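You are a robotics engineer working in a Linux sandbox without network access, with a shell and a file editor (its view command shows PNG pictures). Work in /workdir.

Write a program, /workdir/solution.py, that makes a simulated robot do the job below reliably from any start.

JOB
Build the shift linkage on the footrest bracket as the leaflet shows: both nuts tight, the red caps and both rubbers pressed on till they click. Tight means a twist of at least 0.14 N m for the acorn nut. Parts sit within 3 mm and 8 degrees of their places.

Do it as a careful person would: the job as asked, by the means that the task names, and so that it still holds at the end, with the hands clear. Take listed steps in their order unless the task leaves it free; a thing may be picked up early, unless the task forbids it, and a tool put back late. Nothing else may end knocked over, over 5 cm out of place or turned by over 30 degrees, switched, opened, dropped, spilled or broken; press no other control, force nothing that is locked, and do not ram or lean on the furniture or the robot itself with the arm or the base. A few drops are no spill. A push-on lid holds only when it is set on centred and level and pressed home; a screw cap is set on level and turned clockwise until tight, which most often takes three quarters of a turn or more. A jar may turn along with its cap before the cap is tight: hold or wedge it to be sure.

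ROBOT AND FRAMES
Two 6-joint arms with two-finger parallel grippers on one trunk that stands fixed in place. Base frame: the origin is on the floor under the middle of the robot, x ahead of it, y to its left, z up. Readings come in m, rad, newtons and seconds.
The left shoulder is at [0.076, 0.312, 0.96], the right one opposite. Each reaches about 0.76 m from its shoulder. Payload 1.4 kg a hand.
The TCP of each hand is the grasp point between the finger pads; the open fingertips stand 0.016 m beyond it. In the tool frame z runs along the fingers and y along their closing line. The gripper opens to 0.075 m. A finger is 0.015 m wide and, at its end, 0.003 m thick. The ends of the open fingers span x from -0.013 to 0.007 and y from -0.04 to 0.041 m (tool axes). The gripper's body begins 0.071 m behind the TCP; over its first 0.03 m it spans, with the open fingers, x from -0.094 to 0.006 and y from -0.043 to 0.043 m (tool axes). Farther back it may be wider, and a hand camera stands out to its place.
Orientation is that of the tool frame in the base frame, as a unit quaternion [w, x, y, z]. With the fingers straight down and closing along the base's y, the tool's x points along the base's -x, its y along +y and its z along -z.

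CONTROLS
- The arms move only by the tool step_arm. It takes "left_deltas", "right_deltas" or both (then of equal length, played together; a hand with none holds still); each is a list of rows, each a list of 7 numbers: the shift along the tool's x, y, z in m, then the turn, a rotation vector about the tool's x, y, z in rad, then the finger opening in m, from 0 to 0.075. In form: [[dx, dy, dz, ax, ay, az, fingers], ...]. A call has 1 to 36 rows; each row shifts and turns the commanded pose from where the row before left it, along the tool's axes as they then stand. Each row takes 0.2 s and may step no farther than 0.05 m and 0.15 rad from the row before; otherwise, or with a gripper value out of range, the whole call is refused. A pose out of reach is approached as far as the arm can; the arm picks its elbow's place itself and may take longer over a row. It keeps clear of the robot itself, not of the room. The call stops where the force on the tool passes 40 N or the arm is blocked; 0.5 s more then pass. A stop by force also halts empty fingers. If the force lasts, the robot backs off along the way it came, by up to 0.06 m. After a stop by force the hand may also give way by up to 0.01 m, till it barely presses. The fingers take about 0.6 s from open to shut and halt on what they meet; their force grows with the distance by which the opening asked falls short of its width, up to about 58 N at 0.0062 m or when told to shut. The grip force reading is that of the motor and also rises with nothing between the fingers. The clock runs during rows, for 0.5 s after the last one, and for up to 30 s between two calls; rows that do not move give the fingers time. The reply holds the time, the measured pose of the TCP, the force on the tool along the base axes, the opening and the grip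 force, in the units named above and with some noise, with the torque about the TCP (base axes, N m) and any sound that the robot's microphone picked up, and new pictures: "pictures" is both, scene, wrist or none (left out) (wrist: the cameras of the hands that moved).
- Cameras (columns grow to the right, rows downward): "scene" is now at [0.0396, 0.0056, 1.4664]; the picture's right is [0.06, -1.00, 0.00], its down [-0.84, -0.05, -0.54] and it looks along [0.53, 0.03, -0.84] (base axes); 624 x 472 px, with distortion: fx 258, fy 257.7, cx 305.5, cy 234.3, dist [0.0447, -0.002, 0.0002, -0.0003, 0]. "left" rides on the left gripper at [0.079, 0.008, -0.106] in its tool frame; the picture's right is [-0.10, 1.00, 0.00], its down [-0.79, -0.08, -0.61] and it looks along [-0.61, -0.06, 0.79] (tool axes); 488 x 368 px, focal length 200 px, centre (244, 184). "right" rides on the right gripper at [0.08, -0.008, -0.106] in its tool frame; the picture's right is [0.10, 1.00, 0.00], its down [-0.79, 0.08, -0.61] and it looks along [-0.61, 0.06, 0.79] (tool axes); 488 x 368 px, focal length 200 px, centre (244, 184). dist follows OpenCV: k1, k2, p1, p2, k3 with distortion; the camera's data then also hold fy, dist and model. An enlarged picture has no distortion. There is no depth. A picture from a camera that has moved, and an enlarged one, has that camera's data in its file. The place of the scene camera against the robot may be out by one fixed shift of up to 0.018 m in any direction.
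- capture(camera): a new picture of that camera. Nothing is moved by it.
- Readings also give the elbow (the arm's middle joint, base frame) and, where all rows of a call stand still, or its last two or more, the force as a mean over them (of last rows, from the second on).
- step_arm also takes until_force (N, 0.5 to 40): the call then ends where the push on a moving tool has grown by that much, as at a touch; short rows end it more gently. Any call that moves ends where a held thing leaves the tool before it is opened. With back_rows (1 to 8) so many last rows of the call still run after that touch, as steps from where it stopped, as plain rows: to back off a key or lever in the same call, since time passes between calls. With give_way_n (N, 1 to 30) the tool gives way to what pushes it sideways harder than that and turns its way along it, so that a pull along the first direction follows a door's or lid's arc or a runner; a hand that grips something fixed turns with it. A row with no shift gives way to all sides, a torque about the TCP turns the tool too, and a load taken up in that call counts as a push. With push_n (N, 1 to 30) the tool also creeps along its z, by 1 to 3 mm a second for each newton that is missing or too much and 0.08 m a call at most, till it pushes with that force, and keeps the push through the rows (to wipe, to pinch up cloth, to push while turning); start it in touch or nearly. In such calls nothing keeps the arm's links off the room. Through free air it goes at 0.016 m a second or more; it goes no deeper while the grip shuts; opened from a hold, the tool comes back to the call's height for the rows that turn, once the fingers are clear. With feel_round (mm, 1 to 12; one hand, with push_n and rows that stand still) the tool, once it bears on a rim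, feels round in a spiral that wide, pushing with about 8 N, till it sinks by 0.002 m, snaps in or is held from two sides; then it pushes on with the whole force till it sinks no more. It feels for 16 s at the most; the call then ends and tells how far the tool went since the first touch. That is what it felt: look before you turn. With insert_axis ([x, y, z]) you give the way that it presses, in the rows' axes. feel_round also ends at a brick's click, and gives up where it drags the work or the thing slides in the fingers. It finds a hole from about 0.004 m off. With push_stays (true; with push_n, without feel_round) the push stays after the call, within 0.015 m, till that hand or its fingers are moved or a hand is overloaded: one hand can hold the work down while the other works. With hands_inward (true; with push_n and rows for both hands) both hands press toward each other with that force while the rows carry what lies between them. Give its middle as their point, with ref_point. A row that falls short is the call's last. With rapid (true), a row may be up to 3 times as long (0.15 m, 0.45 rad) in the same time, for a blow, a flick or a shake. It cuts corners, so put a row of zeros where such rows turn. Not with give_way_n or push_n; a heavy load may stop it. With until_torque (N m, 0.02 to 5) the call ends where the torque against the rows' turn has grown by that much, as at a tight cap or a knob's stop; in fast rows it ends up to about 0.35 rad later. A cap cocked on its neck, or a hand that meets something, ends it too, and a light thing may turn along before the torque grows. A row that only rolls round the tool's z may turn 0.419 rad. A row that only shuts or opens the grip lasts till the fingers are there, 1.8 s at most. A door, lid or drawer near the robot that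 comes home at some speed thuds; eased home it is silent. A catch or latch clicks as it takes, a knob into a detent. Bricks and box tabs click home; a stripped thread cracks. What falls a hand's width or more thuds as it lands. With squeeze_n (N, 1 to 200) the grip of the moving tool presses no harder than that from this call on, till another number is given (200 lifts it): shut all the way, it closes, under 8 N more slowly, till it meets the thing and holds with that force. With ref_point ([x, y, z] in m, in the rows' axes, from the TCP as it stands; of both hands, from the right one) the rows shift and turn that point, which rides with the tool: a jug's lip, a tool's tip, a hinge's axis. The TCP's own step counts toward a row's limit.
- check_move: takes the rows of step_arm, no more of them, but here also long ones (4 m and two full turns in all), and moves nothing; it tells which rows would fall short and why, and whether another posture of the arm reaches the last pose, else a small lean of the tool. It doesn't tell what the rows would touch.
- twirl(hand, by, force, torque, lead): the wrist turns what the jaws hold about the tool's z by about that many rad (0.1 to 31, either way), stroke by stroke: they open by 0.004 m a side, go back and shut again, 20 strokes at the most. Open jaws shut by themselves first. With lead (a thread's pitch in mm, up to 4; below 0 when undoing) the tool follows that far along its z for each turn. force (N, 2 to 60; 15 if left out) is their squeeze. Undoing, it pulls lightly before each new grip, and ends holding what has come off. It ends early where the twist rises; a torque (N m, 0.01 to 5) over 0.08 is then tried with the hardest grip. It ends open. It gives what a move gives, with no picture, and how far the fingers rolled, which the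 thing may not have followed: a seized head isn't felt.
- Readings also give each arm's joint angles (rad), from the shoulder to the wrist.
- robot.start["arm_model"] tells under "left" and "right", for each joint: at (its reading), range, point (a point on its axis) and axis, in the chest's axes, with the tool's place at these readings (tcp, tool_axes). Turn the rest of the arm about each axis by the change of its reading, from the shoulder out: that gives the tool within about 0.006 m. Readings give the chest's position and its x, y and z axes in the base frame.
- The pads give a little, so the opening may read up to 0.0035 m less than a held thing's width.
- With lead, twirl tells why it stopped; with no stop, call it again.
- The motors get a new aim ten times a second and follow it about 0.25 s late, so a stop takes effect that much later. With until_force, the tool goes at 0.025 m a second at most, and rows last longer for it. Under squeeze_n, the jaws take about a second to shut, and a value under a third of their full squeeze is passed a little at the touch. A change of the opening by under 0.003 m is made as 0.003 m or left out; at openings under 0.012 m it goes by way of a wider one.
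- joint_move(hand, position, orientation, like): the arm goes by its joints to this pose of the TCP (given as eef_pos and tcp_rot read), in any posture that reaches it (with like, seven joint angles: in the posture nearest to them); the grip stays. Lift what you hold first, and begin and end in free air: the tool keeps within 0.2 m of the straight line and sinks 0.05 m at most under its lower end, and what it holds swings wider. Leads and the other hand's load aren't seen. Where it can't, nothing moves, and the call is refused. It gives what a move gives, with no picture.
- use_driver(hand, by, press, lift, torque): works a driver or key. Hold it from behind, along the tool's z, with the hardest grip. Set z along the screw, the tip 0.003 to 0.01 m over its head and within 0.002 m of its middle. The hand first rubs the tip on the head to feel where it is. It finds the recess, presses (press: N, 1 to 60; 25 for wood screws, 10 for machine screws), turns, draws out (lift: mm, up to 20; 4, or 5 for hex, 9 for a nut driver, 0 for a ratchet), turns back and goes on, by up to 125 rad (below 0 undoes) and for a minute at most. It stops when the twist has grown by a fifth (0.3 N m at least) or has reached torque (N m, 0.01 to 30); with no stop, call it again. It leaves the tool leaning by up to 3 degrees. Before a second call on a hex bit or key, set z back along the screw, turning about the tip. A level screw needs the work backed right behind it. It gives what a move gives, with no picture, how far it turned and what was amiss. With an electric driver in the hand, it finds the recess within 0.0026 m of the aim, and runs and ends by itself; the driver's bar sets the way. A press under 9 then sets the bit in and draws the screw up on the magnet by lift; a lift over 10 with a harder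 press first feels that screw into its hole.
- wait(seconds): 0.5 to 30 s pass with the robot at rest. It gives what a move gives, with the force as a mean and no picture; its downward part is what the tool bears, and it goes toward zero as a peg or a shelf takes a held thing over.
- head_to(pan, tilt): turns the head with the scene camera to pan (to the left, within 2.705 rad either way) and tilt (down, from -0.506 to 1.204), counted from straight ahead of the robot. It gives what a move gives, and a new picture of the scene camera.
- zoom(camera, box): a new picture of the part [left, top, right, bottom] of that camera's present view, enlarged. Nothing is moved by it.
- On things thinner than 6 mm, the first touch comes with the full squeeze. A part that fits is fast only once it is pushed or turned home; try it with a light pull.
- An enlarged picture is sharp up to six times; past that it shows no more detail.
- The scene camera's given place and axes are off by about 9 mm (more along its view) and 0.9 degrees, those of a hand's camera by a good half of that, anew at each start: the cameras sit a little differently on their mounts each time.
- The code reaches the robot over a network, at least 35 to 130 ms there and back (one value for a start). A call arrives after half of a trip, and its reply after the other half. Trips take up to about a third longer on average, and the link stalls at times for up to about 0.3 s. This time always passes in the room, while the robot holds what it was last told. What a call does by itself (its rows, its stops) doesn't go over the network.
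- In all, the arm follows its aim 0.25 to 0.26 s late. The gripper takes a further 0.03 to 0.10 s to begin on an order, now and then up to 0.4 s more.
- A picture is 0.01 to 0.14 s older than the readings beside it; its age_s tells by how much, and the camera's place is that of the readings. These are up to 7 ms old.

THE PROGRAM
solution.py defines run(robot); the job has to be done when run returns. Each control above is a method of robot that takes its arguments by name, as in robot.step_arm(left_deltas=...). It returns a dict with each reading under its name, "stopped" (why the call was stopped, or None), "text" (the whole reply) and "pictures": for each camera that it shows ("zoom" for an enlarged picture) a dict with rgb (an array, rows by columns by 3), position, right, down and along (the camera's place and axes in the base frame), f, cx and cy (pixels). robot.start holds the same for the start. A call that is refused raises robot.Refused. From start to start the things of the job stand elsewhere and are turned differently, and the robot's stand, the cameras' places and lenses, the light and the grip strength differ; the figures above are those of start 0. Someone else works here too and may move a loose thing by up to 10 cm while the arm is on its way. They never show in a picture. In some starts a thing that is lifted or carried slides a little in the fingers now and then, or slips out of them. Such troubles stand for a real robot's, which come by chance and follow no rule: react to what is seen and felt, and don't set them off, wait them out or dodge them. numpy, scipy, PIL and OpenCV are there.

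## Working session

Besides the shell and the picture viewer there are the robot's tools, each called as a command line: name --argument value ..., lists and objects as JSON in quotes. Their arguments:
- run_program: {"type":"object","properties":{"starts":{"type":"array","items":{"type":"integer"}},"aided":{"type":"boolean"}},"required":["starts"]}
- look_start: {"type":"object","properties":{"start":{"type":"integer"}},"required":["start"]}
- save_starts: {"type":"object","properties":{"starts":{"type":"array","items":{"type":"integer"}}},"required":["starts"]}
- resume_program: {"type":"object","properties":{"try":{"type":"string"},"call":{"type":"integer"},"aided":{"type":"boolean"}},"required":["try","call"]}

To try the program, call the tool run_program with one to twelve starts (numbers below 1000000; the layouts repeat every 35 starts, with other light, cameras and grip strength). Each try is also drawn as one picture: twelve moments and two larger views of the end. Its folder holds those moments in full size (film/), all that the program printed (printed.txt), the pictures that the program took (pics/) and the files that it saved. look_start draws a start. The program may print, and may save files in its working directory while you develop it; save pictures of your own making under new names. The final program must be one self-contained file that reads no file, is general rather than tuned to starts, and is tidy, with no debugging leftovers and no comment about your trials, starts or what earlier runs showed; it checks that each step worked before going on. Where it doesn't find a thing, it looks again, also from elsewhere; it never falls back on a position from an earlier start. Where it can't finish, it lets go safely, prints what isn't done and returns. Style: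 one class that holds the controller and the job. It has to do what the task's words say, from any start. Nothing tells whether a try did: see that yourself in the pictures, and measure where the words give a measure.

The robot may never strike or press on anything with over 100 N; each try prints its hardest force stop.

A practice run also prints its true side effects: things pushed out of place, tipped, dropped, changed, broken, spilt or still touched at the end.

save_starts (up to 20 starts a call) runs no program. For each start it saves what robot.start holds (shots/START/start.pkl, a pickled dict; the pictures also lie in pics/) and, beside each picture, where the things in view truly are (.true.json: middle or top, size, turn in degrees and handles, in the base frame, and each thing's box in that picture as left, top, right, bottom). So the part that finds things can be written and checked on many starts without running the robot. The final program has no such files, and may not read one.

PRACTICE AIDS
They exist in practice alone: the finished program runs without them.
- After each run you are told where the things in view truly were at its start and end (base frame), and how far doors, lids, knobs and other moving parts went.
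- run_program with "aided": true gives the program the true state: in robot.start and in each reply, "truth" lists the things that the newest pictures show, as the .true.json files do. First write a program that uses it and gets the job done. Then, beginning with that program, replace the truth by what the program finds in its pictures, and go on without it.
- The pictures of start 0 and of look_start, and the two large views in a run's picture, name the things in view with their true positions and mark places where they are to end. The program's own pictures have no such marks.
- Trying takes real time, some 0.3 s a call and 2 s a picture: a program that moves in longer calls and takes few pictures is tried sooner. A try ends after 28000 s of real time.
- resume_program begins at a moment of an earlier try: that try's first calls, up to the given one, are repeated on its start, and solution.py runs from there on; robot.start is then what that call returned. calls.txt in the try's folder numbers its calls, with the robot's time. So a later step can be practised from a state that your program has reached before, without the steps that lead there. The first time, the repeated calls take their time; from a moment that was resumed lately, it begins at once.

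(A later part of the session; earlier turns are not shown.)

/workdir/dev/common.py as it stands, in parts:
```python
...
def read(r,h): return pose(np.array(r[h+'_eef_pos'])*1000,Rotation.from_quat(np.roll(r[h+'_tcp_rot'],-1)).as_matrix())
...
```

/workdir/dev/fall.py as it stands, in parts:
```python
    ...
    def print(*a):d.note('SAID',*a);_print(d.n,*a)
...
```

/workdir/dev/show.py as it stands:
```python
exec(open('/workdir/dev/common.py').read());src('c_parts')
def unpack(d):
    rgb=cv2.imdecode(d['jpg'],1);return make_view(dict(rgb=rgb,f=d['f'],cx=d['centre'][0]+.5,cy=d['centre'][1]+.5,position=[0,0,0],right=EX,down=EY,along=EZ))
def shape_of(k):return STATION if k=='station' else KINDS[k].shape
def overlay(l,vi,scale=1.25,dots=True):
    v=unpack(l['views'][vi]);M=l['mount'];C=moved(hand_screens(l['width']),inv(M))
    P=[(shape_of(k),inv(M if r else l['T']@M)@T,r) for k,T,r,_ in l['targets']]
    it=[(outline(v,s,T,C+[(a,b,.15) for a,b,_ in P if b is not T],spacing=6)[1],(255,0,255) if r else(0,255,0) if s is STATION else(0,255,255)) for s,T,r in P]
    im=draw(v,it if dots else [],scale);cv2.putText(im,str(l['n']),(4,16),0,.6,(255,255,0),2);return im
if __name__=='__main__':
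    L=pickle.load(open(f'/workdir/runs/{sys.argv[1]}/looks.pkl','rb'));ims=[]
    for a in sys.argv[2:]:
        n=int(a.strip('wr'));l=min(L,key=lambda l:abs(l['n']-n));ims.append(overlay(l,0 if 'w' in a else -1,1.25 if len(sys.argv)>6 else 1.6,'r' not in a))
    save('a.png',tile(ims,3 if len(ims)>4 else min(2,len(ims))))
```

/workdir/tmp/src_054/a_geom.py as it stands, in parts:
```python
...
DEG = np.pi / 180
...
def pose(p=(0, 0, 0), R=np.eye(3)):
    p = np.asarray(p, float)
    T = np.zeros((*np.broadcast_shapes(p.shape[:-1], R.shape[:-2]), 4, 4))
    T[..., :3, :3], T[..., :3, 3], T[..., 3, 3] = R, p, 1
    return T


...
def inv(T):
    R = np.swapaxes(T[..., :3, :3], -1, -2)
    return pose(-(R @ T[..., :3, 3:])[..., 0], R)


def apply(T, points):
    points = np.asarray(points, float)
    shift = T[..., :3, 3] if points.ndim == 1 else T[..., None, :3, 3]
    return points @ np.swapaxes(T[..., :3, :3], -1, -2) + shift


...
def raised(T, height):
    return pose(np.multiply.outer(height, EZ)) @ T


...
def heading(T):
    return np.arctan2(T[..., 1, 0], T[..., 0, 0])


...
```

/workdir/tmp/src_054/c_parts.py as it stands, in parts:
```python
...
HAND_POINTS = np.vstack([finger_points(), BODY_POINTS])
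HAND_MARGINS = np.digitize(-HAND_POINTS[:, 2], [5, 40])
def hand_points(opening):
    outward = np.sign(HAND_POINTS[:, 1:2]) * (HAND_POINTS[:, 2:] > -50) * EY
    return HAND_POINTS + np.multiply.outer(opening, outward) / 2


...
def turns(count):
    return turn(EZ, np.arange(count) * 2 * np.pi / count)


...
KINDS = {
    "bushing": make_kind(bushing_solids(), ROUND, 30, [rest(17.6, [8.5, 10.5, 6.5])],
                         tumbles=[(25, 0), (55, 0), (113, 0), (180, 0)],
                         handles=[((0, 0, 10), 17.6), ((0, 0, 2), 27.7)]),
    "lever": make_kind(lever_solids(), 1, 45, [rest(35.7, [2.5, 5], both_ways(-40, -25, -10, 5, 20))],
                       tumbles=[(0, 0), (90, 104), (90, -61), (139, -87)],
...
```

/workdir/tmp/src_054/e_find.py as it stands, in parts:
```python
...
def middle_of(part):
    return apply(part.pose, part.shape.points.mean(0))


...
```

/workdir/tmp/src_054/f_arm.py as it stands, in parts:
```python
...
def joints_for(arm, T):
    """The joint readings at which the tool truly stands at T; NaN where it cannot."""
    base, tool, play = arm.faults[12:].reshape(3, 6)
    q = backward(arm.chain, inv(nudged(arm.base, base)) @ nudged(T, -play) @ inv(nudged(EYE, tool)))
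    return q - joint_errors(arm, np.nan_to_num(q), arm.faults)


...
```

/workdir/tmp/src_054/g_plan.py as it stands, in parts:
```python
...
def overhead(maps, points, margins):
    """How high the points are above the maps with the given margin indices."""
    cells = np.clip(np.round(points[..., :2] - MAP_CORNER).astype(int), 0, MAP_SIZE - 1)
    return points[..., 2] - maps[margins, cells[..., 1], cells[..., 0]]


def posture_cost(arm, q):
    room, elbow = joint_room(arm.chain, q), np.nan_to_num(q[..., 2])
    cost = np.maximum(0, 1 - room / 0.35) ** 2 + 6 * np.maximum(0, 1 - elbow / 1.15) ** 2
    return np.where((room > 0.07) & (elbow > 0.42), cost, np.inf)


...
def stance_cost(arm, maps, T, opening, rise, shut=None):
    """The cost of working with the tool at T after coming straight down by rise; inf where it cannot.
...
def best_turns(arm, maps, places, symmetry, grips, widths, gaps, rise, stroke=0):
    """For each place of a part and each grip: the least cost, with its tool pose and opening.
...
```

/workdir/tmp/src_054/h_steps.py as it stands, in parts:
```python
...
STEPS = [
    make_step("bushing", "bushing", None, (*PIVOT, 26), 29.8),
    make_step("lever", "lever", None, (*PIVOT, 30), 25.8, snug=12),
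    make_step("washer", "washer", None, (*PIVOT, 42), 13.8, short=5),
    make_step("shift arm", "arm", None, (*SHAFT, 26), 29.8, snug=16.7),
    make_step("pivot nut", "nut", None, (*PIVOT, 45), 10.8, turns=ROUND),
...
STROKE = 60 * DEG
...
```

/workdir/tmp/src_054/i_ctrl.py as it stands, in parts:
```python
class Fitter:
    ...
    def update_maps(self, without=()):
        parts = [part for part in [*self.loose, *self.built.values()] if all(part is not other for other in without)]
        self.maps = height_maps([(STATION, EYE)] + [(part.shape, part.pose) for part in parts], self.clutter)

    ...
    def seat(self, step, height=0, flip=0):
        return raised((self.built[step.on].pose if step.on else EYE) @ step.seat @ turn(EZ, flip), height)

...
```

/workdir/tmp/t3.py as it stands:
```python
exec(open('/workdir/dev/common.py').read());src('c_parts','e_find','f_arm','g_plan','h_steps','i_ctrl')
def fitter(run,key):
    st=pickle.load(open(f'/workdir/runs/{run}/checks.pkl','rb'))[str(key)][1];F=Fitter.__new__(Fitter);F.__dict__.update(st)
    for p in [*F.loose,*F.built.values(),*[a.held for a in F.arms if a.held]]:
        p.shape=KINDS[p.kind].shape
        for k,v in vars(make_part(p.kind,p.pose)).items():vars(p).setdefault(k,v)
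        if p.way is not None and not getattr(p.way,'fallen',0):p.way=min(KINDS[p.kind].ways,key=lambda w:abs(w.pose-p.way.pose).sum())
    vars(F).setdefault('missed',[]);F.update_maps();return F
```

run_program --starts '[20,21,22,23,24,25,26,27,28,29]' --aided true

```text
start 20: the program ran to its end; ended at 1739 s after 1634 calls; force stops 0; side effects: none; picture: runs/054_start20/film.png
truly, at the start (base frame, m): pivot bushing middle [0.433, 0.378, 0.748], turned 49.0 degrees; shift lever middle [0.593, 0.295, 0.768], turned 146.0 degrees; thrust washer middle [0.44, 0.285, 0.759], turned -90.0 degrees; shift arm middle [0.529, -0.205, 0.76], turned 165.0 degrees; shift rod middle [0.635, 0.02, 0.764], turned -90.0 degrees; acorn nut middle [0.479, 0.201, 0.753], turned -172.0 degrees; acorn nut middle [0.408, -0.343, 0.749], turned -115.0 degrees; rod retaining cap middle [0.64, 0.2, 0.751], turned -90.0 degrees; rod retaining cap middle [0.65, -0.269, 0.751], turned -87.0 degrees; small toe rubber middle [0.431, -0.167, 0.754], turned -11.0 degrees; large foot peg rubber middle [0.426, -0.213, 0.787], turned -177.0 degrees; lock spring middle [0.487, -0.51, 0.756], turned -90.0 degrees; adjuster nut middle [0.486, -0.43, 0.752], turned -90.0 degrees; washer rest middle [0.44, 0.285, 0.751], turned -90.0 degrees; release parts board middle [0.523, -0.5, 0.75], turned -90.0 degrees; inner release ramp middle [0.547, -0.456, 0.752], turned 65.0 degrees
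truly, at the end (base frame, m): shift lever middle [0.525, 0.061, 0.798], turned -88.0 degrees; thrust washer middle [0.51, 0.07, 0.787], turned 121.0 degrees; shift arm middle [0.491, -0.071, 0.786], turned -88.0 degrees; shift rod middle [0.465, -0.002, 0.79], turned -90.0 degrees; acorn nut middle [0.51, 0.07, 0.798], turned 133.0 degrees; acorn nut middle [0.51, -0.07, 0.798], turned -39.0 degrees; rod retaining cap middle [0.465, 0.068, 0.802], turned -90.0 degrees; rod retaining cap middle [0.465, -0.072, 0.801], turned -84.0 degrees; small toe rubber middle [0.586, 0.043, 0.806], turned 169.0 degrees; large foot peg rubber middle [0.535, 0.13, 0.814], turned -115.0 degrees; lock spring middle [0.487, -0.51, 0.756], turned -90.0 degrees; adjuster nut middle [0.486, -0.43, 0.752], turned -90.0 degrees; washer rest middle [0.44, 0.285, 0.751], turned -90.0 degrees; release parts board middle [0.523, -0.5, 0.75], turned -90.0 degrees; outer release ramp middle [0.543, -0.555, 0.752], turned -90.0 degrees; inner release ramp middle [0.547, -0.456, 0.752], turned 65.0 degrees
1083 lever's cap: the cap is not where it was seen
1634 The shift linkage is built.
2743s real 307s cpu

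start 21: the program ran to its end; ended at 1818 s after 1470 calls; force stops 0; side effects: none; picture: runs/054_start21/film.png
truly, at the start (base frame, m): pivot bushing middle [0.391, 0.283, 0.752], turned -116.0 degrees; shift lever middle [0.512, 0.321, 0.768], turned -105.0 degrees; thrust washer middle [0.39, 0.335, 0.759], turned -90.0 degrees; shift arm middle [0.47, -0.088, 0.76], turned 87.0 degrees; shift rod middle [0.585, 0.07, 0.764], turned -90.0 degrees; acorn nut middle [0.45, 0.27, 0.753], turned -90.0 degrees; acorn nut middle [0.402, -0.301, 0.749], turned 53.0 degrees; rod retaining cap middle [0.519, -0.181, 0.751], turned 93.0 degrees; small toe rubber middle [0.353, -0.106, 0.754], turned 0.0 degrees; large foot peg rubber middle [0.658, -0.167, 0.756], turned -3.0 degrees; footrest bracket middle [0.465, 0.08, 0.797], turned -90.0 degrees; blue job tray middle [0.49, 0.08, 0.746], turned -90.0 degrees; washer rest middle [0.39, 0.335, 0.751], turned -90.0 degrees; rod rest middle [0.585, 0.07, 0.752], turned -90.0 degrees; adjuster nut middle [0.436, -0.38, 0.752], turned -90.0 degrees; inner release ramp middle [0.497, -0.406, 0.752], turned 65.0 degrees
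truly, at the end (base frame, m): shift lever middle [0.475, 0.111, 0.798], turned -88.0 degrees; thrust washer middle [0.461, 0.12, 0.787], turned 145.0 degrees; shift arm middle [0.442, -0.021, 0.786], turned -88.0 degrees; shift rod middle [0.415, 0.048, 0.79], turned -90.0 degrees; acorn nut middle [0.46, 0.12, 0.798], turned -156.0 degrees; acorn nut middle [0.46, -0.02, 0.798], turned 129.0 degrees; rod retaining cap middle [0.415, 0.118, 0.801], turned 10.0 degrees; rod retaining cap middle [0.415, -0.022, 0.801], turned -40.0 degrees; small toe rubber middle [0.354, -0.106, 0.754], turned 0.0 degrees; large foot peg rubber middle [0.659, -0.167, 0.756], turned -3.0 degrees; lock spring middle [0.437, -0.46, 0.756], turned -90.0 degrees; washer rest middle [0.39, 0.335, 0.751], turned -90.0 degrees; adjuster nut middle [0.436, -0.38, 0.752], turned -90.0 degrees; release parts board middle [0.473, -0.45, 0.75], turned -90.0 degrees; outer release ramp middle [0.493, -0.505, 0.752], turned -90.0 degrees; inner release ramp middle [0.497, -0.406, 0.752], turned 65.0 degrees
270 shift arm: the arm is not where it was seen
325 shift arm: the fingers did not shut on the arm
1287 peg rubber: no grip brings the peg rubber to its place
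1295 peg rubber: no grip brings the peg rubber to its place
1303 peg rubber: no grip brings the peg rubber to its place
1311 peg rubber: no grip brings the peg rubber to its place
1319 peg rubber: no grip brings the peg rubber to its place
1327 peg rubber: no grip brings the peg rubber to its place
1335 peg rubber: no grip brings the peg rubber to its place
1343 peg rubber: no grip brings the peg rubber to its place
1390 peg rubber: the fingers did not shut on the peg rubber
1399 peg rubber: no grip brings the peg rubber to its place
1407 peg rubber: no grip brings the peg rubber to its place
1415 peg rubber: no grip brings the peg rubber to its place
1443 peg rubber: the peg rubber is not where it was seen
1469 peg rubber: the peg rubber is not where it was seen
1469 the peg rubber is given up
1470 Not done: peg rubber, toe rubber
2647s real 415s cpu

start 22: the program ran to its end; ended at 1070 s after 953 calls; force stops 0; side effects: none; picture: runs/054_start22/film.png
truly, at the start (base frame, m): pivot bushing middle [0.44, 0.22, 0.752], turned -90.0 degrees; shift lever middle [0.562, 0.271, 0.768], turned -105.0 degrees; thrust washer middle [0.44, 0.285, 0.759], turned -90.0 degrees; shift arm middle [0.468, -0.147, 0.76], turned 69.0 degrees; shift rod middle [0.635, 0.02, 0.764], turned -90.0 degrees; acorn nut middle [0.5, 0.22, 0.753], turned -90.0 degrees; acorn nut middle [0.585, -0.285, 0.753], turned -18.0 degrees; rod retaining cap middle [0.668, 0.211, 0.751], turned -52.0 degrees; small toe rubber middle [0.563, -0.157, 0.754], turned 66.0 degrees; large foot peg rubber middle [0.6, -0.235, 0.787], turned -90.0 degrees; washer rest middle [0.44, 0.285, 0.751], turned -90.0 degrees; footrest bracket middle [0.515, 0.03, 0.797],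 turned -90.0 degrees; blue job tray middle [0.54, 0.03, 0.746], turned -90.0 degrees; adjuster nut middle [0.486, -0.43, 0.752], turned -90.0 degrees; tappet middle [0.635, 0.526, 0.768], turned -90.0 degrees; tappet middle [0.635, 0.572, 0.768], turned -90.0 degrees
truly, at the end (base frame, m): shift lever middle [0.525, 0.06, 0.798], turned -89.0 degrees; thrust washer middle [0.51, 0.07, 0.787], turned 144.0 degrees; shift arm middle [0.492, -0.07, 0.786], turned -91.0 degrees; shift rod middle [0.635, 0.02, 0.764], turned -90.0 degrees; acorn nut middle [0.51, 0.07, 0.798], turned -156.0 degrees; acorn nut middle [0.585, -0.285, 0.753], turned -18.0 degrees; rod retaining cap middle [0.668, 0.211, 0.751], turned -52.0 degrees; rod retaining cap middle [0.51, -0.313, 0.747], turned 26.0 degrees; small toe rubber middle [0.563, -0.157, 0.754], turned 66.0 degrees; large foot peg rubber middle [0.6, -0.235, 0.787], turned -90.0 degrees; lock spring middle [0.487, -0.51, 0.756], turned -90.0 degrees; adjuster nut middle [0.486, -0.43, 0.752], turned -90.0 degrees; washer rest middle [0.44, 0.285, 0.751], turned -90.0 degrees; release parts board middle [0.523, -0.5, 0.75], turned -90.0 degrees; inner release ramp middle [0.547, -0.456, 0.752], turned 65.0 degrees; outer release ramp middle [0.543, -0.555, 0.752], turned -90.0 degrees
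632 shaft nut: no grip brings the nut to its place
640 shaft nut: no grip brings the nut to its place
648 shaft nut: no grip brings the nut to its place
656 shaft nut: no grip brings the nut to its place
671 shaft nut: the nut is not where it was seen
680 shaft nut: no grip brings the nut to its place
698 shaft nut: the nut is not where it was seen
724 shaft nut: the nut is not where it was seen
740 shaft nut: the nut is not where it was seen
778 shaft nut: no grip brings the nut to its place
824 shaft nut: no grip brings the nut to its place
870 shaft nut: no nut is in sight
907 shaft nut: no grip brings the nut to its place
953 shaft nut: no nut is in sight
953 the shaft nut is given up
953 Not done: shaft nut, rod, lever's cap, shift arm's cap, peg rubber, toe rubber
1500s real 286s cpu

start 23: the program ran to its end; ended at 1779 s after 1636 calls; force stops 0; side effects: none; picture: runs/054_start23/film.png
truly, at the start (base frame, m): pivot bushing middle [0.44, 0.22, 0.752], turned -90.0 degrees; shift lever middle [0.587, 0.25, 0.768], turned -165.0 degrees; thrust washer middle [0.44, 0.285, 0.759], turned -90.0 degrees; shift arm middle [0.428, -0.188, 0.76], turned 92.0 degrees; shift rod middle [0.635, 0.02, 0.764], turned -90.0 degrees; acorn nut middle [0.5, 0.22, 0.753], turned -90.0 degrees; acorn nut middle [0.446, -0.269, 0.753], turned 160.0 degrees; rod retaining cap middle [0.668, 0.3, 0.751], turned 52.0 degrees; rod retaining cap middle [0.622, -0.278, 0.751], turned 63.0 degrees; small toe rubber middle [0.623, -0.183, 0.754], turned -168.0 degrees; large foot peg rubber middle [0.479, -0.349, 0.756], turned -56.0 degrees; washer rest middle [0.44, 0.285, 0.751], turned -90.0 degrees; lock spring middle [0.487, -0.51, 0.756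], turned -90.0 degrees; adjuster nut middle [0.486, -0.43, 0.752], turned -90.0 degrees; release parts board middle [0.523, -0.5, 0.75], turned -90.0 degrees; inner release ramp middle [0.547, -0.456, 0.752], turned 65.0 degrees
truly, at the end (base frame, m): shift lever middle [0.525, 0.059, 0.798], turned -90.0 degrees; thrust washer middle [0.51, 0.07, 0.787], turned 138.0 degrees; shift arm middle [0.492, -0.071, 0.786], turned -88.0 degrees; shift rod middle [0.465, -0.001, 0.79], turned -90.0 degrees; acorn nut middle [0.511, 0.069, 0.798], turned -70.0 degrees; acorn nut middle [0.51, -0.071, 0.798], turned 140.0 degrees; rod retaining cap middle [0.465, 0.069, 0.802], turned 51.0 degrees; rod retaining cap middle [0.465, -0.072, 0.801], turned 124.0 degrees; small toe rubber middle [0.585, 0.039, 0.806], turned 165.0 degrees; large foot peg rubber middle [0.536, 0.129, 0.814], turned -37.0 degrees; lock spring middle [0.487, -0.51, 0.756], turned -90.0 degrees; adjuster nut middle [0.486, -0.43, 0.752], turned -90.0 degrees; washer rest middle [0.44, 0.285, 0.751], turned -90.0 degrees; release parts board middle [0.523, -0.5, 0.75], turned -90.0 degrees; outer release ramp middle [0.543, -0.555, 0.752], turned -90.0 degrees; inner release ramp middle [0.547, -0.456, 0.752], turned 65.0 degrees
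1444 toe rubber: the toe rubber lies the other way round
1636 The shift linkage is built.
2799s real 351s cpu

start 24: the program ran to its end; ended at 1820 s after 1476 calls; force stops 0; side effects: none; picture: runs/054_start24/film.png
truly, at the start (base frame, m): pivot bushing middle [0.362, 0.183, 0.752], turned -163.0 degrees; shift lever middle [0.534, 0.209, 0.768], turned 161.0 degrees; thrust washer middle [0.39, 0.235, 0.759], turned -90.0 degrees; shift arm middle [0.365, -0.231, 0.76], turned 4.0 degrees; shift rod middle [0.585, -0.03, 0.764], turned -90.0 degrees; acorn nut middle [0.45, 0.17, 0.753], turned -90.0 degrees; acorn nut middle [0.532, -0.3, 0.753], turned -20.0 degrees; rod retaining cap middle [0.609, 0.259, 0.751], turned 55.0 degrees; rod retaining cap middle [0.613, -0.34, 0.751], turned 33.0 degrees; small toe rubber middle [0.556, -0.249, 0.754], turned 127.0 degrees; large foot peg rubber middle [0.468, -0.393, 0.756], turned -51.0 degrees; washer rest middle [0.39, 0.235, 0.751], turned -90.0 degrees; footrest bracket middle [0.465, -0.02, 0.797], turned -90.0 degrees; blue job tray middle [0.49, -0.02, 0.746], turned -90.0 degrees; rod rest middle [0.585, -0.03, 0.752], turned -90.0 degrees; adjuster nut middle [0.436, -0.48, 0.752], turned -90.0 degrees
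truly, at the end (base frame, m): shift lever middle [0.474, 0.009, 0.798], turned -93.0 degrees; thrust washer middle [0.46, 0.021, 0.787], turned 151.0 degrees; shift arm middle [0.442, -0.119, 0.786], turned -91.0 degrees; shift rod middle [0.415, -0.048, 0.79], turned -90.0 degrees; acorn nut middle [0.46, 0.02, 0.798], turned -128.0 degrees; acorn nut middle [0.46, -0.12, 0.798], turned -112.0 degrees; rod retaining cap middle [0.415, 0.022, 0.802], turned 65.0 degrees; rod retaining cap middle [0.415, -0.119, 0.801], turned 26.0 degrees; small toe rubber middle [0.534, -0.013, 0.806], turned 179.0 degrees; large foot peg rubber middle [0.485, 0.08, 0.814], turned -17.0 degrees; adjuster nut middle [0.436, -0.48, 0.752], turned -90.0 degrees; lock spring middle [0.437, -0.56, 0.756], turned -90.0 degrees; release parts board middle [0.473, -0.55, 0.75], turned -90.0 degrees; inner release ramp middle [0.497, -0.506, 0.752], turned 65.0 degrees; outer release ramp middle [0.493, -0.605, 0.752], turned -90.0 degrees; washer rest middle [0.39, 0.235, 0.751], turned -90.0 degrees
124 lever: the lever is not where it was seen
1476 The shift linkage is built.
2684s real 327s cpu

start 25: the program ran to its end; ended at 847 s after 851 calls; force stops 0; side effects: none; picture: runs/054_start25/film.png
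truly, at the start (base frame, m): pivot bushing middle [0.44, 0.22, 0.752], turned -90.0 degrees; shift lever middle [0.562, 0.271, 0.768], turned -105.0 degrees; thrust washer middle [0.44, 0.285, 0.759], turned -90.0 degrees; shift arm middle [0.453, -0.178, 0.76], turned -65.0 degrees; shift rod middle [0.635, 0.02, 0.764], turned -90.0 degrees; acorn nut middle [0.5, 0.22, 0.753], turned -90.0 degrees; acorn nut middle [0.478, -0.286, 0.753], turned -70.0 degrees; rod retaining cap middle [0.659, 0.221, 0.751], turned 135.0 degrees; rod retaining cap middle [0.54, -0.232, 0.751], turned -64.0 degrees; small toe rubber middle [0.57, -0.159, 0.754], turned -70.0 degrees; large foot peg rubber middle [0.663, -0.212, 0.76], turned 8.0 degrees; washer rest middle [0.44, 0.285, 0.751], turned -90.0 degrees; lock spring middle [0.487, -0.51, 0.756], turned -90.0 degrees; adjuster nut middle [0.486, -0.43, 0.752], turned -90.0 degrees; release parts board middle [0.523, -0.5, 0.75], turned -90.0 degrees; inner release ramp middle [0.547, -0.456, 0.752], turned 65.0 degrees
truly, at the end (base frame, m): pivot bushing middle [0.51, 0.07, 0.779], turned 77.0 degrees; shift lever middle [0.525, 0.058, 0.798], turned -94.0 degrees; thrust washer middle [0.441, 0.284, 0.759], turned -92.0 degrees; shift arm middle [0.453, -0.178, 0.76], turned -65.0 degrees; shift rod middle [0.635, 0.02, 0.764], turned -90.0 degrees; acorn nut middle [0.5, 0.22, 0.753], turned -90.0 degrees; acorn nut middle [0.478, -0.286, 0.753], turned -70.0 degrees; rod retaining cap middle [0.54, -0.232, 0.751], turned -64.0 degrees; small toe rubber middle [0.57, -0.159, 0.754], turned -70.0 degrees; large foot peg rubber middle [0.663, -0.212, 0.76], turned 8.0 degrees; lock spring middle [0.487, -0.51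, 0.756], turned -90.0 degrees; adjuster nut middle [0.486, -0.43, 0.752], turned -90.0 degrees; release parts board middle [0.523, -0.5, 0.75], turned -90.0 degrees; washer rest middle [0.44, 0.285, 0.751], turned -90.0 degrees; inner release ramp middle [0.547, -0.456, 0.752], turned 65.0 degrees; outer release ramp middle [0.543, -0.555, 0.752], turned -90.0 degrees
78 bushing: the fingers did not shut on the bushing
104 bushing: the bushing has slipped out of the fingers
131 bushing: the bushing has slipped out of the fingers
155 bushing: the fingers did not shut on the bushing
189 bushing: the fingers did not shut on the bushing
213 bushing: the fingers did not shut on the bushing
242 bushing: the fingers did not shut on the bushing
480 washer: the fingers did not shut on the washer
507 washer: the fingers did not shut on the washer
532 washer: the fingers did not shut on the washer
561 washer: the fingers did not shut on the washer
586 washer: the fingers did not shut on the washer
614 washer: the fingers did not shut on the washer
646 washer: the fingers did not shut on the washer
675 washer: the fingers did not shut on the washer
699 washer: the fingers did not shut on the washer
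726 washer: the fingers did not shut on the washer
755 washer: the fingers did not shut on the washer
787 washer: the fingers did not shut on the washer
821 washer: the fingers did not shut on the washer
850 washer: the fingers did not shut on the washer
850 the washer is given up
851 Not done: washer, shift arm, pivot nut, shaft nut, rod, lever's cap, shift arm's cap, peg rubber, toe rubber
1069s real 227s cpu

start 26: the program ran to its end; ended at 820 s after 815 calls; force stops 0; side effects: none; picture: runs/054_start26/film.png
truly, at the start (base frame, m): pivot bushing middle [0.225, 0.403, 0.748], turned 35.0 degrees; shift lever middle [0.412, 0.421, 0.768], turned -105.0 degrees; thrust washer middle [0.29, 0.435, 0.759], turned -90.0 degrees; shift arm middle [0.29, -0.018, 0.76], turned 27.0 degrees; shift rod middle [0.485, 0.17, 0.764], turned -90.0 degrees; acorn nut middle [0.35, 0.37, 0.753], turned -90.0 degrees; acorn nut middle [0.261, -0.194, 0.749], turned 122.0 degrees; rod retaining cap middle [0.476, 0.49, 0.751], turned 49.0 degrees; rod retaining cap middle [0.529, -0.166, 0.747], turned -65.0 degrees; small toe rubber middle [0.476, -0.043, 0.754], turned -91.0 degrees; large foot peg rubber middle [0.295, -0.125, 0.76], turned -95.0 degrees; footrest bracket middle [0.365, 0.18, 0.797], turned -90.0 degrees; lock spring middle [0.337, -0.36, 0.756], turned -90.0 degrees; outer release ramp middle [0.393, -0.405, 0.752], turned -90.0 degrees; blue job tray middle [0.39, 0.18, 0.746], turned -90.0 degrees; release parts board middle [0.373, -0.35, 0.75], turned -90.0 degrees
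truly, at the end (base frame, m): shift lever middle [0.376, 0.209, 0.798], turned -91.0 degrees; thrust washer middle [0.36, 0.22, 0.788], turned 164.0 degrees; shift arm middle [0.29, -0.018, 0.76], turned 27.0 degrees; shift rod middle [0.485, 0.17, 0.764], turned -90.0 degrees; acorn nut middle [0.35, 0.37, 0.753], turned -90.0 degrees; acorn nut middle [0.261, -0.194, 0.749], turned 122.0 degrees; rod retaining cap middle [0.476, 0.49, 0.751], turned 49.0 degrees; rod retaining cap middle [0.529, -0.166, 0.747], turned -65.0 degrees; small toe rubber middle [0.476, -0.043, 0.754], turned -91.0 degrees; large foot peg rubber middle [0.295, -0.125, 0.76], turned -95.0 degrees; washer rest middle [0.29, 0.435, 0.751], turned -90.0 degrees; lock spring middle [0.337, -0.36, 0.756], turned -90.0 degrees; outer release ramp middle [0.393, -0.405, 0.752], turned -90.0 degrees; release parts board middle [0.373, -0.35, 0.75], turned -90.0 degrees; adjuster nut middle [0.336, -0.28, 0.752], turned -90.0 degrees; inner release ramp middle [0.397, -0.306, 0.752], turned 65.0 degrees
273 shift arm: no grip brings the arm to its place
317 shift arm: the arm is not where it was seen
362 shift arm: the arm is not where it was seen
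407 shift arm: the arm is not where it was seen
452 shift arm: the arm is not where it was seen
497 shift arm: the arm is not where it was seen
542 shift arm: the arm is not where it was seen
603 shift arm: the arm is not where it was seen
613 shift arm: no grip brings the arm to its place
621 shift arm: no grip brings the arm to its place
667 shift arm: no arm is in sight
721 shift arm: the arm is not where it was seen
769 shift arm: no arm is in sight
815 shift arm: no grip brings the arm to its place
815 the shift arm is given up
815 Not done: shift arm, pivot nut, shaft nut, rod, lever's cap, shift arm's cap, peg rubber, toe rubber
1096s real 315s cpu

start 27: the program ran to its end; ended at 1561 s after 1472 calls; force stops 0; side effects: none; picture: runs/054_start27/film.png
truly, at the start (base frame, m): pivot bushing middle [0.29, 0.32, 0.752], turned -90.0 degrees; shift lever middle [0.402, 0.422, 0.768], turned -68.0 degrees; thrust washer middle [0.29, 0.385, 0.759], turned -90.0 degrees; shift arm middle [0.285, -0.075, 0.76], turned -61.0 degrees; shift rod middle [0.485, 0.12, 0.764], turned -90.0 degrees; acorn nut middle [0.35, 0.32, 0.753], turned -90.0 degrees; acorn nut middle [0.341, -0.214, 0.749], turned -107.0 degrees; rod retaining cap middle [0.523, 0.38, 0.751], turned 9.0 degrees; rod retaining cap middle [0.283, -0.238, 0.747], turned -86.0 degrees; small toe rubber middle [0.447, -0.044, 0.754], turned -161.0 degrees; large foot peg rubber middle [0.388, -0.15, 0.76], turned -2.0 degrees; footrest bracket middle [0.365, 0.13, 0.797], turned -90.0 degrees; blue job tray middle [0.39, 0.13, 0.746], turned -90.0 degrees; washer rest middle [0.29, 0.385, 0.751], turned -90.0 degrees; rod rest middle [0.485, 0.12, 0.752], turned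 -90.0 degrees; adjuster nut middle [0.336, -0.33, 0.752], turned -90.0 degrees
truly, at the end (base frame, m): shift lever middle [0.375, 0.16, 0.798], turned -91.0 degrees; thrust washer middle [0.36, 0.171, 0.787], turned 147.0 degrees; shift arm middle [0.342, 0.03, 0.786], turned -90.0 degrees; shift rod middle [0.315, 0.101, 0.79], turned -90.0 degrees; acorn nut middle [0.36, 0.17, 0.798], turned -158.0 degrees; acorn nut middle [0.36, 0.03, 0.798], turned -38.0 degrees; rod retaining cap middle [0.316, 0.171, 0.802], turned -100.0 degrees; rod retaining cap middle [0.315, 0.03, 0.801], turned -115.0 degrees; small toe rubber middle [0.435, 0.139, 0.806], turned -165.0 degrees; large foot peg rubber middle [0.386, 0.23, 0.814], turned 178.0 degrees; lock spring middle [0.337, -0.41, 0.756], turned -90.0 degrees; washer rest middle [0.29, 0.385, 0.751], turned -90.0 degrees; outer release ramp middle [0.393, -0.455, 0.752], turned -90.0 degrees; release parts board middle [0.373, -0.4, 0.75], turned -90.0 degrees; adjuster nut middle [0.336, -0.33, 0.752], turned -90.0 degrees; inner release ramp middle [0.397, -0.356, 0.752], turned 65.0 degrees
1472 The shift linkage is built.
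2423s real 296s cpu

start 28: the program ran to its end; ended at 1596 s after 1453 calls; force stops 0; side effects: none; picture: runs/054_start28/film.png
truly, at the start (base frame, m): pivot bushing middle [0.29, 0.32, 0.752], turned -90.0 degrees; shift lever middle [0.397, 0.42, 0.768], turned 111.0 degrees; thrust washer middle [0.29, 0.385, 0.759], turned -90.0 degrees; shift arm middle [0.288, -0.089, 0.76], turned -96.0 degrees; shift rod middle [0.485, 0.12, 0.764], turned -90.0 degrees; acorn nut middle [0.419, 0.297, 0.753], turned 108.0 degrees; acorn nut middle [0.358, -0.22, 0.749], turned 104.0 degrees; rod retaining cap middle [0.487, -0.211, 0.747], turned 172.0 degrees; small toe rubber middle [0.52, -0.045, 0.754], turned -171.0 degrees; large foot peg rubber middle [0.489, -0.126, 0.76], turned 95.0 degrees; lock spring middle [0.337, -0.41, 0.756], turned -90.0 degrees; footrest bracket middle [0.365, 0.13, 0.797], turned -90.0 degrees; release parts board middle [0.373, -0.4, 0.75], turned -90.0 degrees; outer release ramp middle [0.393, -0.455, 0.752], turned -90.0 degrees; adjuster nut middle [0.336, -0.33, 0.752], turned -90.0 degrees; blue job tray middle [0.39, 0.13, 0.746], turned -90.0 degrees
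truly, at the end (base frame, m): shift lever middle [0.375, 0.159, 0.798], turned -93.0 degrees; thrust washer middle [0.36, 0.171, 0.787], turned -143.0 degrees; shift arm middle [0.341, 0.031, 0.786], turned -91.0 degrees; shift rod middle [0.315, 0.102, 0.79], turned -90.0 degrees; acorn nut middle [0.36, 0.17, 0.798], turned -40.0 degrees; acorn nut middle [0.36, 0.03, 0.798], turned 17.0 degrees; rod retaining cap middle [0.315, 0.172, 0.802], turned -2.0 degrees; rod retaining cap middle [0.315, 0.031, 0.801], turned -53.0 degrees; small toe rubber middle [0.434, 0.136, 0.806], turned -142.0 degrees; large foot peg rubber middle [0.385, 0.23, 0.814], turned 16.0 degrees; lock spring middle [0.337, -0.41, 0.756], turned -90.0 degrees; washer rest middle [0.29, 0.388, 0.751], turned -109.0 degrees; outer release ramp middle [0.393, -0.455, 0.752], turned -90.0 degrees; release parts board middle [0.373, -0.4, 0.75], turned -90.0 degrees; adjuster nut middle [0.336, -0.33, 0.752], turned -90.0 degrees; inner release ramp middle [0.397, -0.356, 0.752], turned 65.0 degrees
395 pivot nut: the nut is not where it was seen
1453 The shift linkage is built.
2528s real 323s cpu

start 29: the program ran to its end; ended at 1876 s after 1665 calls; force stops 0; side effects: none; picture: runs/054_start29/film.png
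truly, at the start (base frame, m): pivot bushing middle [0.375, 0.158, 0.752], turned 116.0 degrees; shift lever middle [0.512, 0.221, 0.768], turned -105.0 degrees; thrust washer middle [0.39, 0.235, 0.759], turned -90.0 degrees; shift arm middle [0.598, -0.187, 0.76], turned 136.0 degrees; shift rod middle [0.585, -0.03, 0.764], turned -90.0 degrees; acorn nut middle [0.45, 0.17, 0.753], turned -90.0 degrees; acorn nut middle [0.378, -0.322, 0.753], turned -10.0 degrees; rod retaining cap middle [0.656, 0.183, 0.747], turned 115.0 degrees; rod retaining cap middle [0.355, -0.361, 0.747], turned -62.0 degrees; small toe rubber middle [0.475, -0.247, 0.754], turned 131.0 degrees; large foot peg rubber middle [0.546, -0.311, 0.76], turned 72.0 degrees; washer rest middle [0.39, 0.235, 0.751], turned -90.0 degrees; adjuster nut middle [0.436, -0.48, 0.752], turned -90.0 degrees; footrest bracket middle [0.465, -0.02, 0.797], turned -90.0 degrees; tappet middle [0.585, 0.476, 0.768], turned -90.0 degrees; blue job tray middle [0.49, -0.02, 0.746], turned -90.0 degrees
truly, at the end (base frame, m): shift lever middle [0.476, 0.01, 0.798], turned -91.0 degrees; shift arm middle [0.442, -0.119, 0.786], turned -91.0 degrees; shift rod middle [0.416, -0.049, 0.79], turned -90.0 degrees; acorn nut middle [0.46, 0.02, 0.798], turned -172.0 degrees; acorn nut middle [0.46, -0.12, 0.798], turned 35.0 degrees; rod retaining cap middle [0.416, 0.021, 0.802], turned 113.0 degrees; rod retaining cap middle [0.415, -0.119, 0.801], turned 43.0 degrees; small toe rubber middle [0.535, -0.012, 0.806], turned -177.0 degrees; large foot peg rubber middle [0.485, 0.08, 0.814], turned -5.0 degrees; adjuster nut middle [0.436, -0.48, 0.752], turned -90.0 degrees; lock spring middle [0.437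, -0.56, 0.756], turned -90.0 degrees; release parts board middle [0.473, -0.55, 0.75], turned -90.0 degrees; inner release ramp middle [0.497, -0.506, 0.752], turned 65.0 degrees; outer release ramp middle [0.493, -0.605, 0.752], turned -90.0 degrees; washer rest middle [0.39, 0.235, 0.751], turned -90.0 degrees; tappet middle [0.585, 0.476, 0.768], turned -90.0 degrees
145 lever: the lever is not where it was seen
465 shift arm: the arm has slipped out of the fingers
1665 The shift linkage is built.
2796s real 352s cpu
```

```bash
cd /workdir; du -sh runs/054*/pics | head -2; rm -rf runs/054*/pics; python3 dev/lk.py 054_start25 1 135 s | cut -c1-220
```

```text
234M	runs/054_start20/pics
258M	runs/054_start21/pics
3 head r 1 cmd [0.0 0.0 0.0] at [228.8 -499.7 996.6] F [-0.7 0.0 0.0] T [-0.02  0.    0.03] w 75.1/0 {'pan': 0.15, 'tilt': 0.98}  
20 SURVEY rod 1.05 was 1.16 cap 1.84 cap 1.81 bus 1.79 lev 1.56 peg 1.54 t0.35 arm 1.63 toe 1.65 t0.26 nut 1.54 nut 1.53
20 TRUTH
25 dz 33,8,0,-49 F -2 1 -1 w75.1/0 sc0.92 tcp[-65.8 113.6 171.4] aim 0.0
27 dz -53 F -1 1 1 w75.1/0 sc0.91 tcp[-89.9 -37.2 108.8] aim 0.0
29 dz -9 F 0 -0 -0 w75.1/0 sc0.67 tcp[-100.2 -60.0 96.8] aim 0.0
31 dz 12 F 0 -1 -0 w75.1/0 sc0.85 tcp[-16.4 225.0 145.3] aim 0.0
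33 dz 104 F 1 -1 0 w75.1/0 sc0.87 tcp[-69.9 -27.8 173.7] aim 0.0
39 dz 68,0,-44 F 2 1 1 w75.1/0 sc0.83 tcp[-64.8 -110.8 174.2] aim 0.0
41 dz -73 F 1 2 1 w75.1/0 sc0.65 tcp[-98.9 57.7 97.9] aim 0.0
43 dz 21 F 0 0 0 w75.1/0 sc0.74 tcp[-14.6 -225.2 148.4] aim 0.0
45 dz 95 F -1 0 0 w75.1/0 sc0.77 tcp[-72.1 24.5 169.0] aim 0.0
47 STEP bushing cpu 34 sim 94
55 SURVEY rod 1.05 was 1.16 cap 1.84 cap 1.82 bus 1.79 lev 1.57 peg 1.52 t0.41 arm 1.62 toe 1.64 t0.39 nut 1.55 nut 1.54
55 TRUTH
55 PICK bushing left cost 0.27 direct from [-74.7 190.7 -0.1] z [-0.9 -3.3 -9.4] x [-2.4 -9.1 3.4] place z [2.4 2.4 -9.4] x [6.6 6.6 3.4] open 32.6
58 dz 83,0,-200 F -1 1 0 w32.9/0 sc0.77 tcp[-73.0 198.3 71.1] aim 0.0 bushing 0.95 at [-75.4 191.2 -0.0] -0.0
61 dz -16 F -1 -0 0 w32.9/0 sc0.75 tcp[-73.2 193.4 56.7] aim 1.7 bushing 0.94 at [-75.2 191.3 0.1] -0.0
65 dz -21,-1 F -0 0 0 w32.9/0 sc0.72 tcp[-74.9 193.2 34.4] aim 1.6 bushing 0.94 at [-75.3 191.0 -0.1] -0.0
68 dz 1 F 1 -1 -0 w32.9/0 sc0.73 tcp[-75.8 192.9 33.2] aim 0.3 bushing 0.94 at [-75.4 191.0 -0.0] -0.0
71 dz 1 F -0 0 -0 w32.9/0 sc0.72 tcp[-75.1 193.1 34.8] aim 0.7 bushing 0.95 at [-75.3 191.0 -0.1] -0.0
75 dz -10,-0 F -0 0 -0 w32.9/0 sc0.75 tcp[-74.5 194.7 24.8] aim 0.9 bushing 0.90 at [-75.3 191.0 -0.1] -0.0
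78 SAID bushing: the fingers did not shut on the bushing
87 SURVEY rod 1.04 was 1.17 cap 1.84 cap 1.84 lev 1.57 peg 1.53 t0.43 arm 1.63 toe 1.65 t0.46 nut 1.53 nut 1.55 bus 1.83
87 TRUTH
87 PICK bushing left cost 0.4 direct from [-73.5 189.9 -0.0] z [-0.0 -0.0 -10.0] x [-10.0 -0.0 0.0] place z [-0.0 -0.0 -10.0] x [7.1 7.1 -0.0] open 32.6
90 dz 0 {'squeeze_n': 30},0,46,237,-185 F -2 1 -1 w32.9/0 sc0.74 tcp[-78.4 189.0 72.0] aim 0.0 bushing 0.94 at [-73.4 189.1 -0.0] -0.0
93 dz -16 F -1 0 0 w32.9/0 sc0.75 tcp[-73.3 189.5 54.7] aim 0.0 bushing 0.90 at [-73.4 189.2 -0.0] -0.0
97 dz -20,-1 F -1 1 1 w32.9/0 sc0.74 tcp[-73.6 188.6 32.9] aim -0.8 bushing 0.92 at [-73.3 189.1 -0.2] 0.0
100 dz -8 F 0 0 -0 w32.9/0 sc0.70 tcp[-71.7 189.5 25.1] aim -0.1 bushing 0.90 at [-73.3 189.1 -0.3] 0.0
103 dz 0 {'squeeze_n': 30} F -1 0 -0 w16.4/27 sc0.71 tcp[-72.8 189.2 23.3] aim -1.6 bushing 0.83 at [-73.7 186.7 -0.4] -0.0
104 SAID bushing: the bushing has slipped out of the fingers
113 SURVEY rod 1.04 was 1.17 cap 1.84 cap 1.86 lev 1.57 peg 1.54 t0.44 arm 1.61 toe 1.64 t0.49 nut 1.53 nut 1.55 bus 1.79
113 TRUTH
113 PICK bushing left cost 0.41 direct from [-73.8 187.8 -0.1] z [-0.0 -0.0 -10.0] x [-10.0 0.0 0.0] place z [-0.0 -0.0 -10.0] x [7.1 7.1 -0.0] open 32.6
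116 dz 25 stopped in row 3 (left hand): the held thing left the tool; the comman,215,-179 F 2 1 0 w32.9/0 sc0.73 tcp[-77.4 190.0 72.1] aim 0.0 bushing 0.92 at [-73.9 186.9 -0.0] -0.0
119 dz -16 F -1 0 0 w32.9/0 sc0.73 tcp[-73.8 186.8 53.3] aim -1.3 bushing 0.91 at [-73.8 187.0 -0.1] -0.0
123 dz -19,-1 F 3 -1 -0 w32.9/0 sc0.72 tcp[-72.9 187.7 33.1] aim -1.8 bushing 0.87 at [-73.7 187.0 -0.1] -0.0
127 dz -8,-4 F -1 -0 1 w32.9/0 sc0.72 tcp[-74.0 186.4 24.0] aim 1.4 bushing 0.88 at [-73.8 186.9 -0.2] -0.0
130 dz 0 {'squeeze_n': 30} F 1 0 0 w16.2/27 sc0.72 tcp[-73.7 187.4 23.0] aim -0.1 bushing 0.86 at [-73.5 185.1 -0.3] -0.0
131 SAID bushing: the bushing has slipped out of the fingers
```

```bash
cd /workdir; cat > tmp/why.py <<'E'
# why.py run:checkpoint kind : why no grip
__name__='x';exec(open('/workdir/dev/ff.py').read());exec(open('/workdir/tmp/t3.py').read().split('\n',1)[1])
for a in sys.argv[1:]:
    run,key,name=a.split(':');F=fitter(run,key);step=[s for s in STEPS if s.name==name][0]
    print(a,[(p.kind[:3],*middle_of(p).round().astype(int).tolist(),round(heading(p.pose)/DEG)) for p in F.loose], inv(F.arms[0].base)[:3,3].round())
    part=[p for p in F.loose if p.kind==step.kind][0];F.update_maps(without=[part]);K=KINDS[part.kind];w=part.way
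    T=(part.pose@turns(K.symmetry)@w.grips[:,None]);W=np.broadcast_to(w.widths[:,None],T.shape[:2]).ravel();T=T.reshape(-1,4,4)
    for arm in F.arms:
        q=joints_for(arm,T);pc=posture_cost(arm,q)+posture_cost(arm,joints_for(arm,raised(T,45)));ok=np.isfinite(pc)&(abs(T[:,2,1])<.7)&(T[:,2,2]<.05)
        c=stance_cost(arm,F.maps,T,W+8,45,W);print(' ',arm.hand,'of',len(T),'ik',np.isfinite(q).all(1).sum(),'reach',ok.sum(),'free',np.isfinite(c).sum(),c.min())
        rows=[]
        for i in np.flatnonzero(ok):
            P=apply(T[i],hand_points(W[i]+8));o=overhead(F.maps,P,HAND_MARGINS)-3.5*HAND_MARGINS;k=o.argmin()
            rows.append((o[k],f"    lean {np.arccos(-T[i,2,2])/DEG:.0f} tip {apply(T[i],[0,0,16])[2]:.1f} z {T[i,:3,2].round(2)} x {T[i,:3,0].round(2)} q3 {q[i,2]:.2f} worst {o[k]:.1f} {HAND_POINTS[k].round()} {P[k].round()} cost {c[i]:.1f}"))
        for r in sorted(rows,reverse=True)[:4]:print(r[1])
        goal=raised(F.seat(step),step.short)[None];pl=best_turns(arm,F.maps,goal,step.turns,w.grips,w.widths,(8,),step.rise,STROKE if part.kind=='nut' else 0);print('    place ok',np.isfinite(pl.cost).sum(),'of',pl.cost.size,pl.cost.min())
E
grep -n "CHECKP" runs/054_start21/log.txt | sed -n '/peg/,+2p'; grep "SURVEY" runs/054_start2[126]/log.txt | grep -E "start21.* 12[89][0-9] |start22.* 6[2-4][0-9] |start26.* 27[0-9] " | cut -c1-200; OMP_NUM_THREADS=1 python3 tmp/why.py "054_start21:peg rubber:peg rubber" "054_start22:shaft nut:shaft nut" "054_start26:shift arm:shift arm" | cut -c1-260
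```

```text
1007:1278 CHECKPOINT peg rubber
1010:1279 CHECKPOINT survey1279
1014:1287 CHECKPOINT survey1287
runs/054_start22/log.txt: 632 SURVEY rod 0.97 cap 1.84 cap 1.72 peg 1.65 toe 1.51 t0.29 nut 1.49 lever 0.8 shift arm -0.6
runs/054_start22/log.txt: 640 SURVEY rod 0.96 cap 1.82 cap 1.71 peg 1.66 toe 1.53 t0.33 nut 1.47 lever 0.9 shift arm -0.6
runs/054_start22/log.txt: 648 SURVEY rod 0.97 cap 1.84 cap 1.71 peg 1.66 toe 1.52 t0.34 nut 0.91(289mm) lever 0.9 shift arm -0.6
runs/054_start26/log.txt: 273 SURVEY rod 0.90 cap 1.85 cap 1.81 peg 1.57 t0.52 arm 0.84(441mm) toe 1.50 t0.40 nut 1.49 nut 1.43 lever -0.3
054_start21:peg rubber:peg rubber [('peg', 192, -246, 14, -96), ('toe', -112, -186, 11, -96)] [459.  85. 720.]
  left of 3888 ik 67 reach 0 free 0 inf
    place ok 66 of 162 0.0
  right of 3888 ik 976 reach 110 free 0 inf
    lean 52 tip 14.7 z [ 0.39  0.68 -0.62] x [ 0.31 -0.73 -0.61] q3 1.15 worst -8.4 [ 6.  2. 16.] [ 173. -270.   -0.] cost inf
    lean 52 tip 14.6 z [ 0.39  0.68 -0.62] x [ 0.31 -0.73 -0.61] q3 1.15 worst -8.5 [ 6.  2. 16.] [ 174. -258.   -0.] cost inf
    lean 52 tip 14.6 z [ 0.39  0.68 -0.62] x [ 0.31 -0.73 -0.61] q3 1.14 worst -8.5 [ 6.  2. 16.] [ 174. -246.   -1.] cost inf
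    lean 31 tip 11.5 z [ 0.5   0.14 -0.85] x [-0.03  0.99  0.15] q3 1.13 worst -8.7 [-5. -2. 16.] [ 173. -274.   -1.] cost inf
    place ok 30 of 162 0.00019311976920683433
054_start22:shaft nut:shaft nut [('rod', 120, -10, 20, 0), ('cap', 154, 182, 8, 0), ('cap', -5, -344, 4, 0), ('peg', 87, -267, 43, 0), ('toe', 48, -188, 10, 160), ('nut', 70, -316, 12, 12)] [498.  33. 741.]
  left of 96 ik 0 reach 0 free 0 inf
    place ok 2 of 16 1.2638940880997107
  right of 96 ik 54 reach 38 free 0 inf
    lean 10 tip 7.0 z [-0.05 -0.16 -0.98] x [ 0.31  0.93 -0.17] q3 0.64 worst -0.1 [-5.  0. 16.] [  81. -327.    8.] cost inf
    lean 30 tip 8.7 z [ 0.16  0.47 -0.87] x [-0.27 -0.82 -0.5 ] q3 0.98 worst -1.3 [ 6. -2. 16.] [  85. -323.    6.] cost inf
    lean 45 tip 10.6 z [ 0.69  0.14 -0.71] x [-0.69 -0.14 -0.71] q3 1.83 worst -1.6 [ 6. -0. 16.] [  73. -330.    6.] cost inf
    lean 10 tip 6.9 z [ 0.05  0.16 -0.98] x [0.31 0.93 0.17] q3 0.96 worst -2.0 [-5.  0. 16.] [  82. -324.    6.] cost inf
    place ok 6 of 16 0.42215165449864334
054_start26:shift arm:shift arm [('rod', 120, -11, 20, 0), ('cap', 112, 311, 8, 0), ('cap', 165, -347, 4, 0), ('peg', -69, -306, 18, -4), ('arm', 263, 86, 9, 88), ('toe', 112, -224, 11, 1), ('nut', -104, -375, 8, 32), ('nut', -15, 190, 12, 0)] [365. 182. 751.]
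  left of 142 ik 18 reach 12 free 0 inf
    lean 45 tip 9.6 z [ 0.43 -0.56 -0.71] x [-0.43  0.56 -0.71] q3 1.12 worst -51.0 [-5.  2. 16.] [285. 113.  13.] cost inf
    lean 45 tip 5.6 z [ 0.43 -0.56 -0.71] x [-0.43  0.56 -0.71] q3 1.12 worst -55.0 [-5.  2. 16.] [285. 113.   9.] cost inf
    lean 38 tip 8.7 z [ 0.38 -0.49 -0.79] x [-0.48  0.62 -0.62] q3 0.96 worst -55.3 [-5.  2. 16.] [286. 112.  12.] cost inf
    lean 45 tip 9.6 z [ 0.48  0.52 -0.71] x [-0.48 -0.52 -0.71] q3 1.15 worst -56.0 [-5. -2. 16.] [285.  95.  13.] cost inf
    place ok 79 of 142 0.0
  right of 142 ik 0 reach 0 free 0 inf
    place ok 66 of 142 0.0
```

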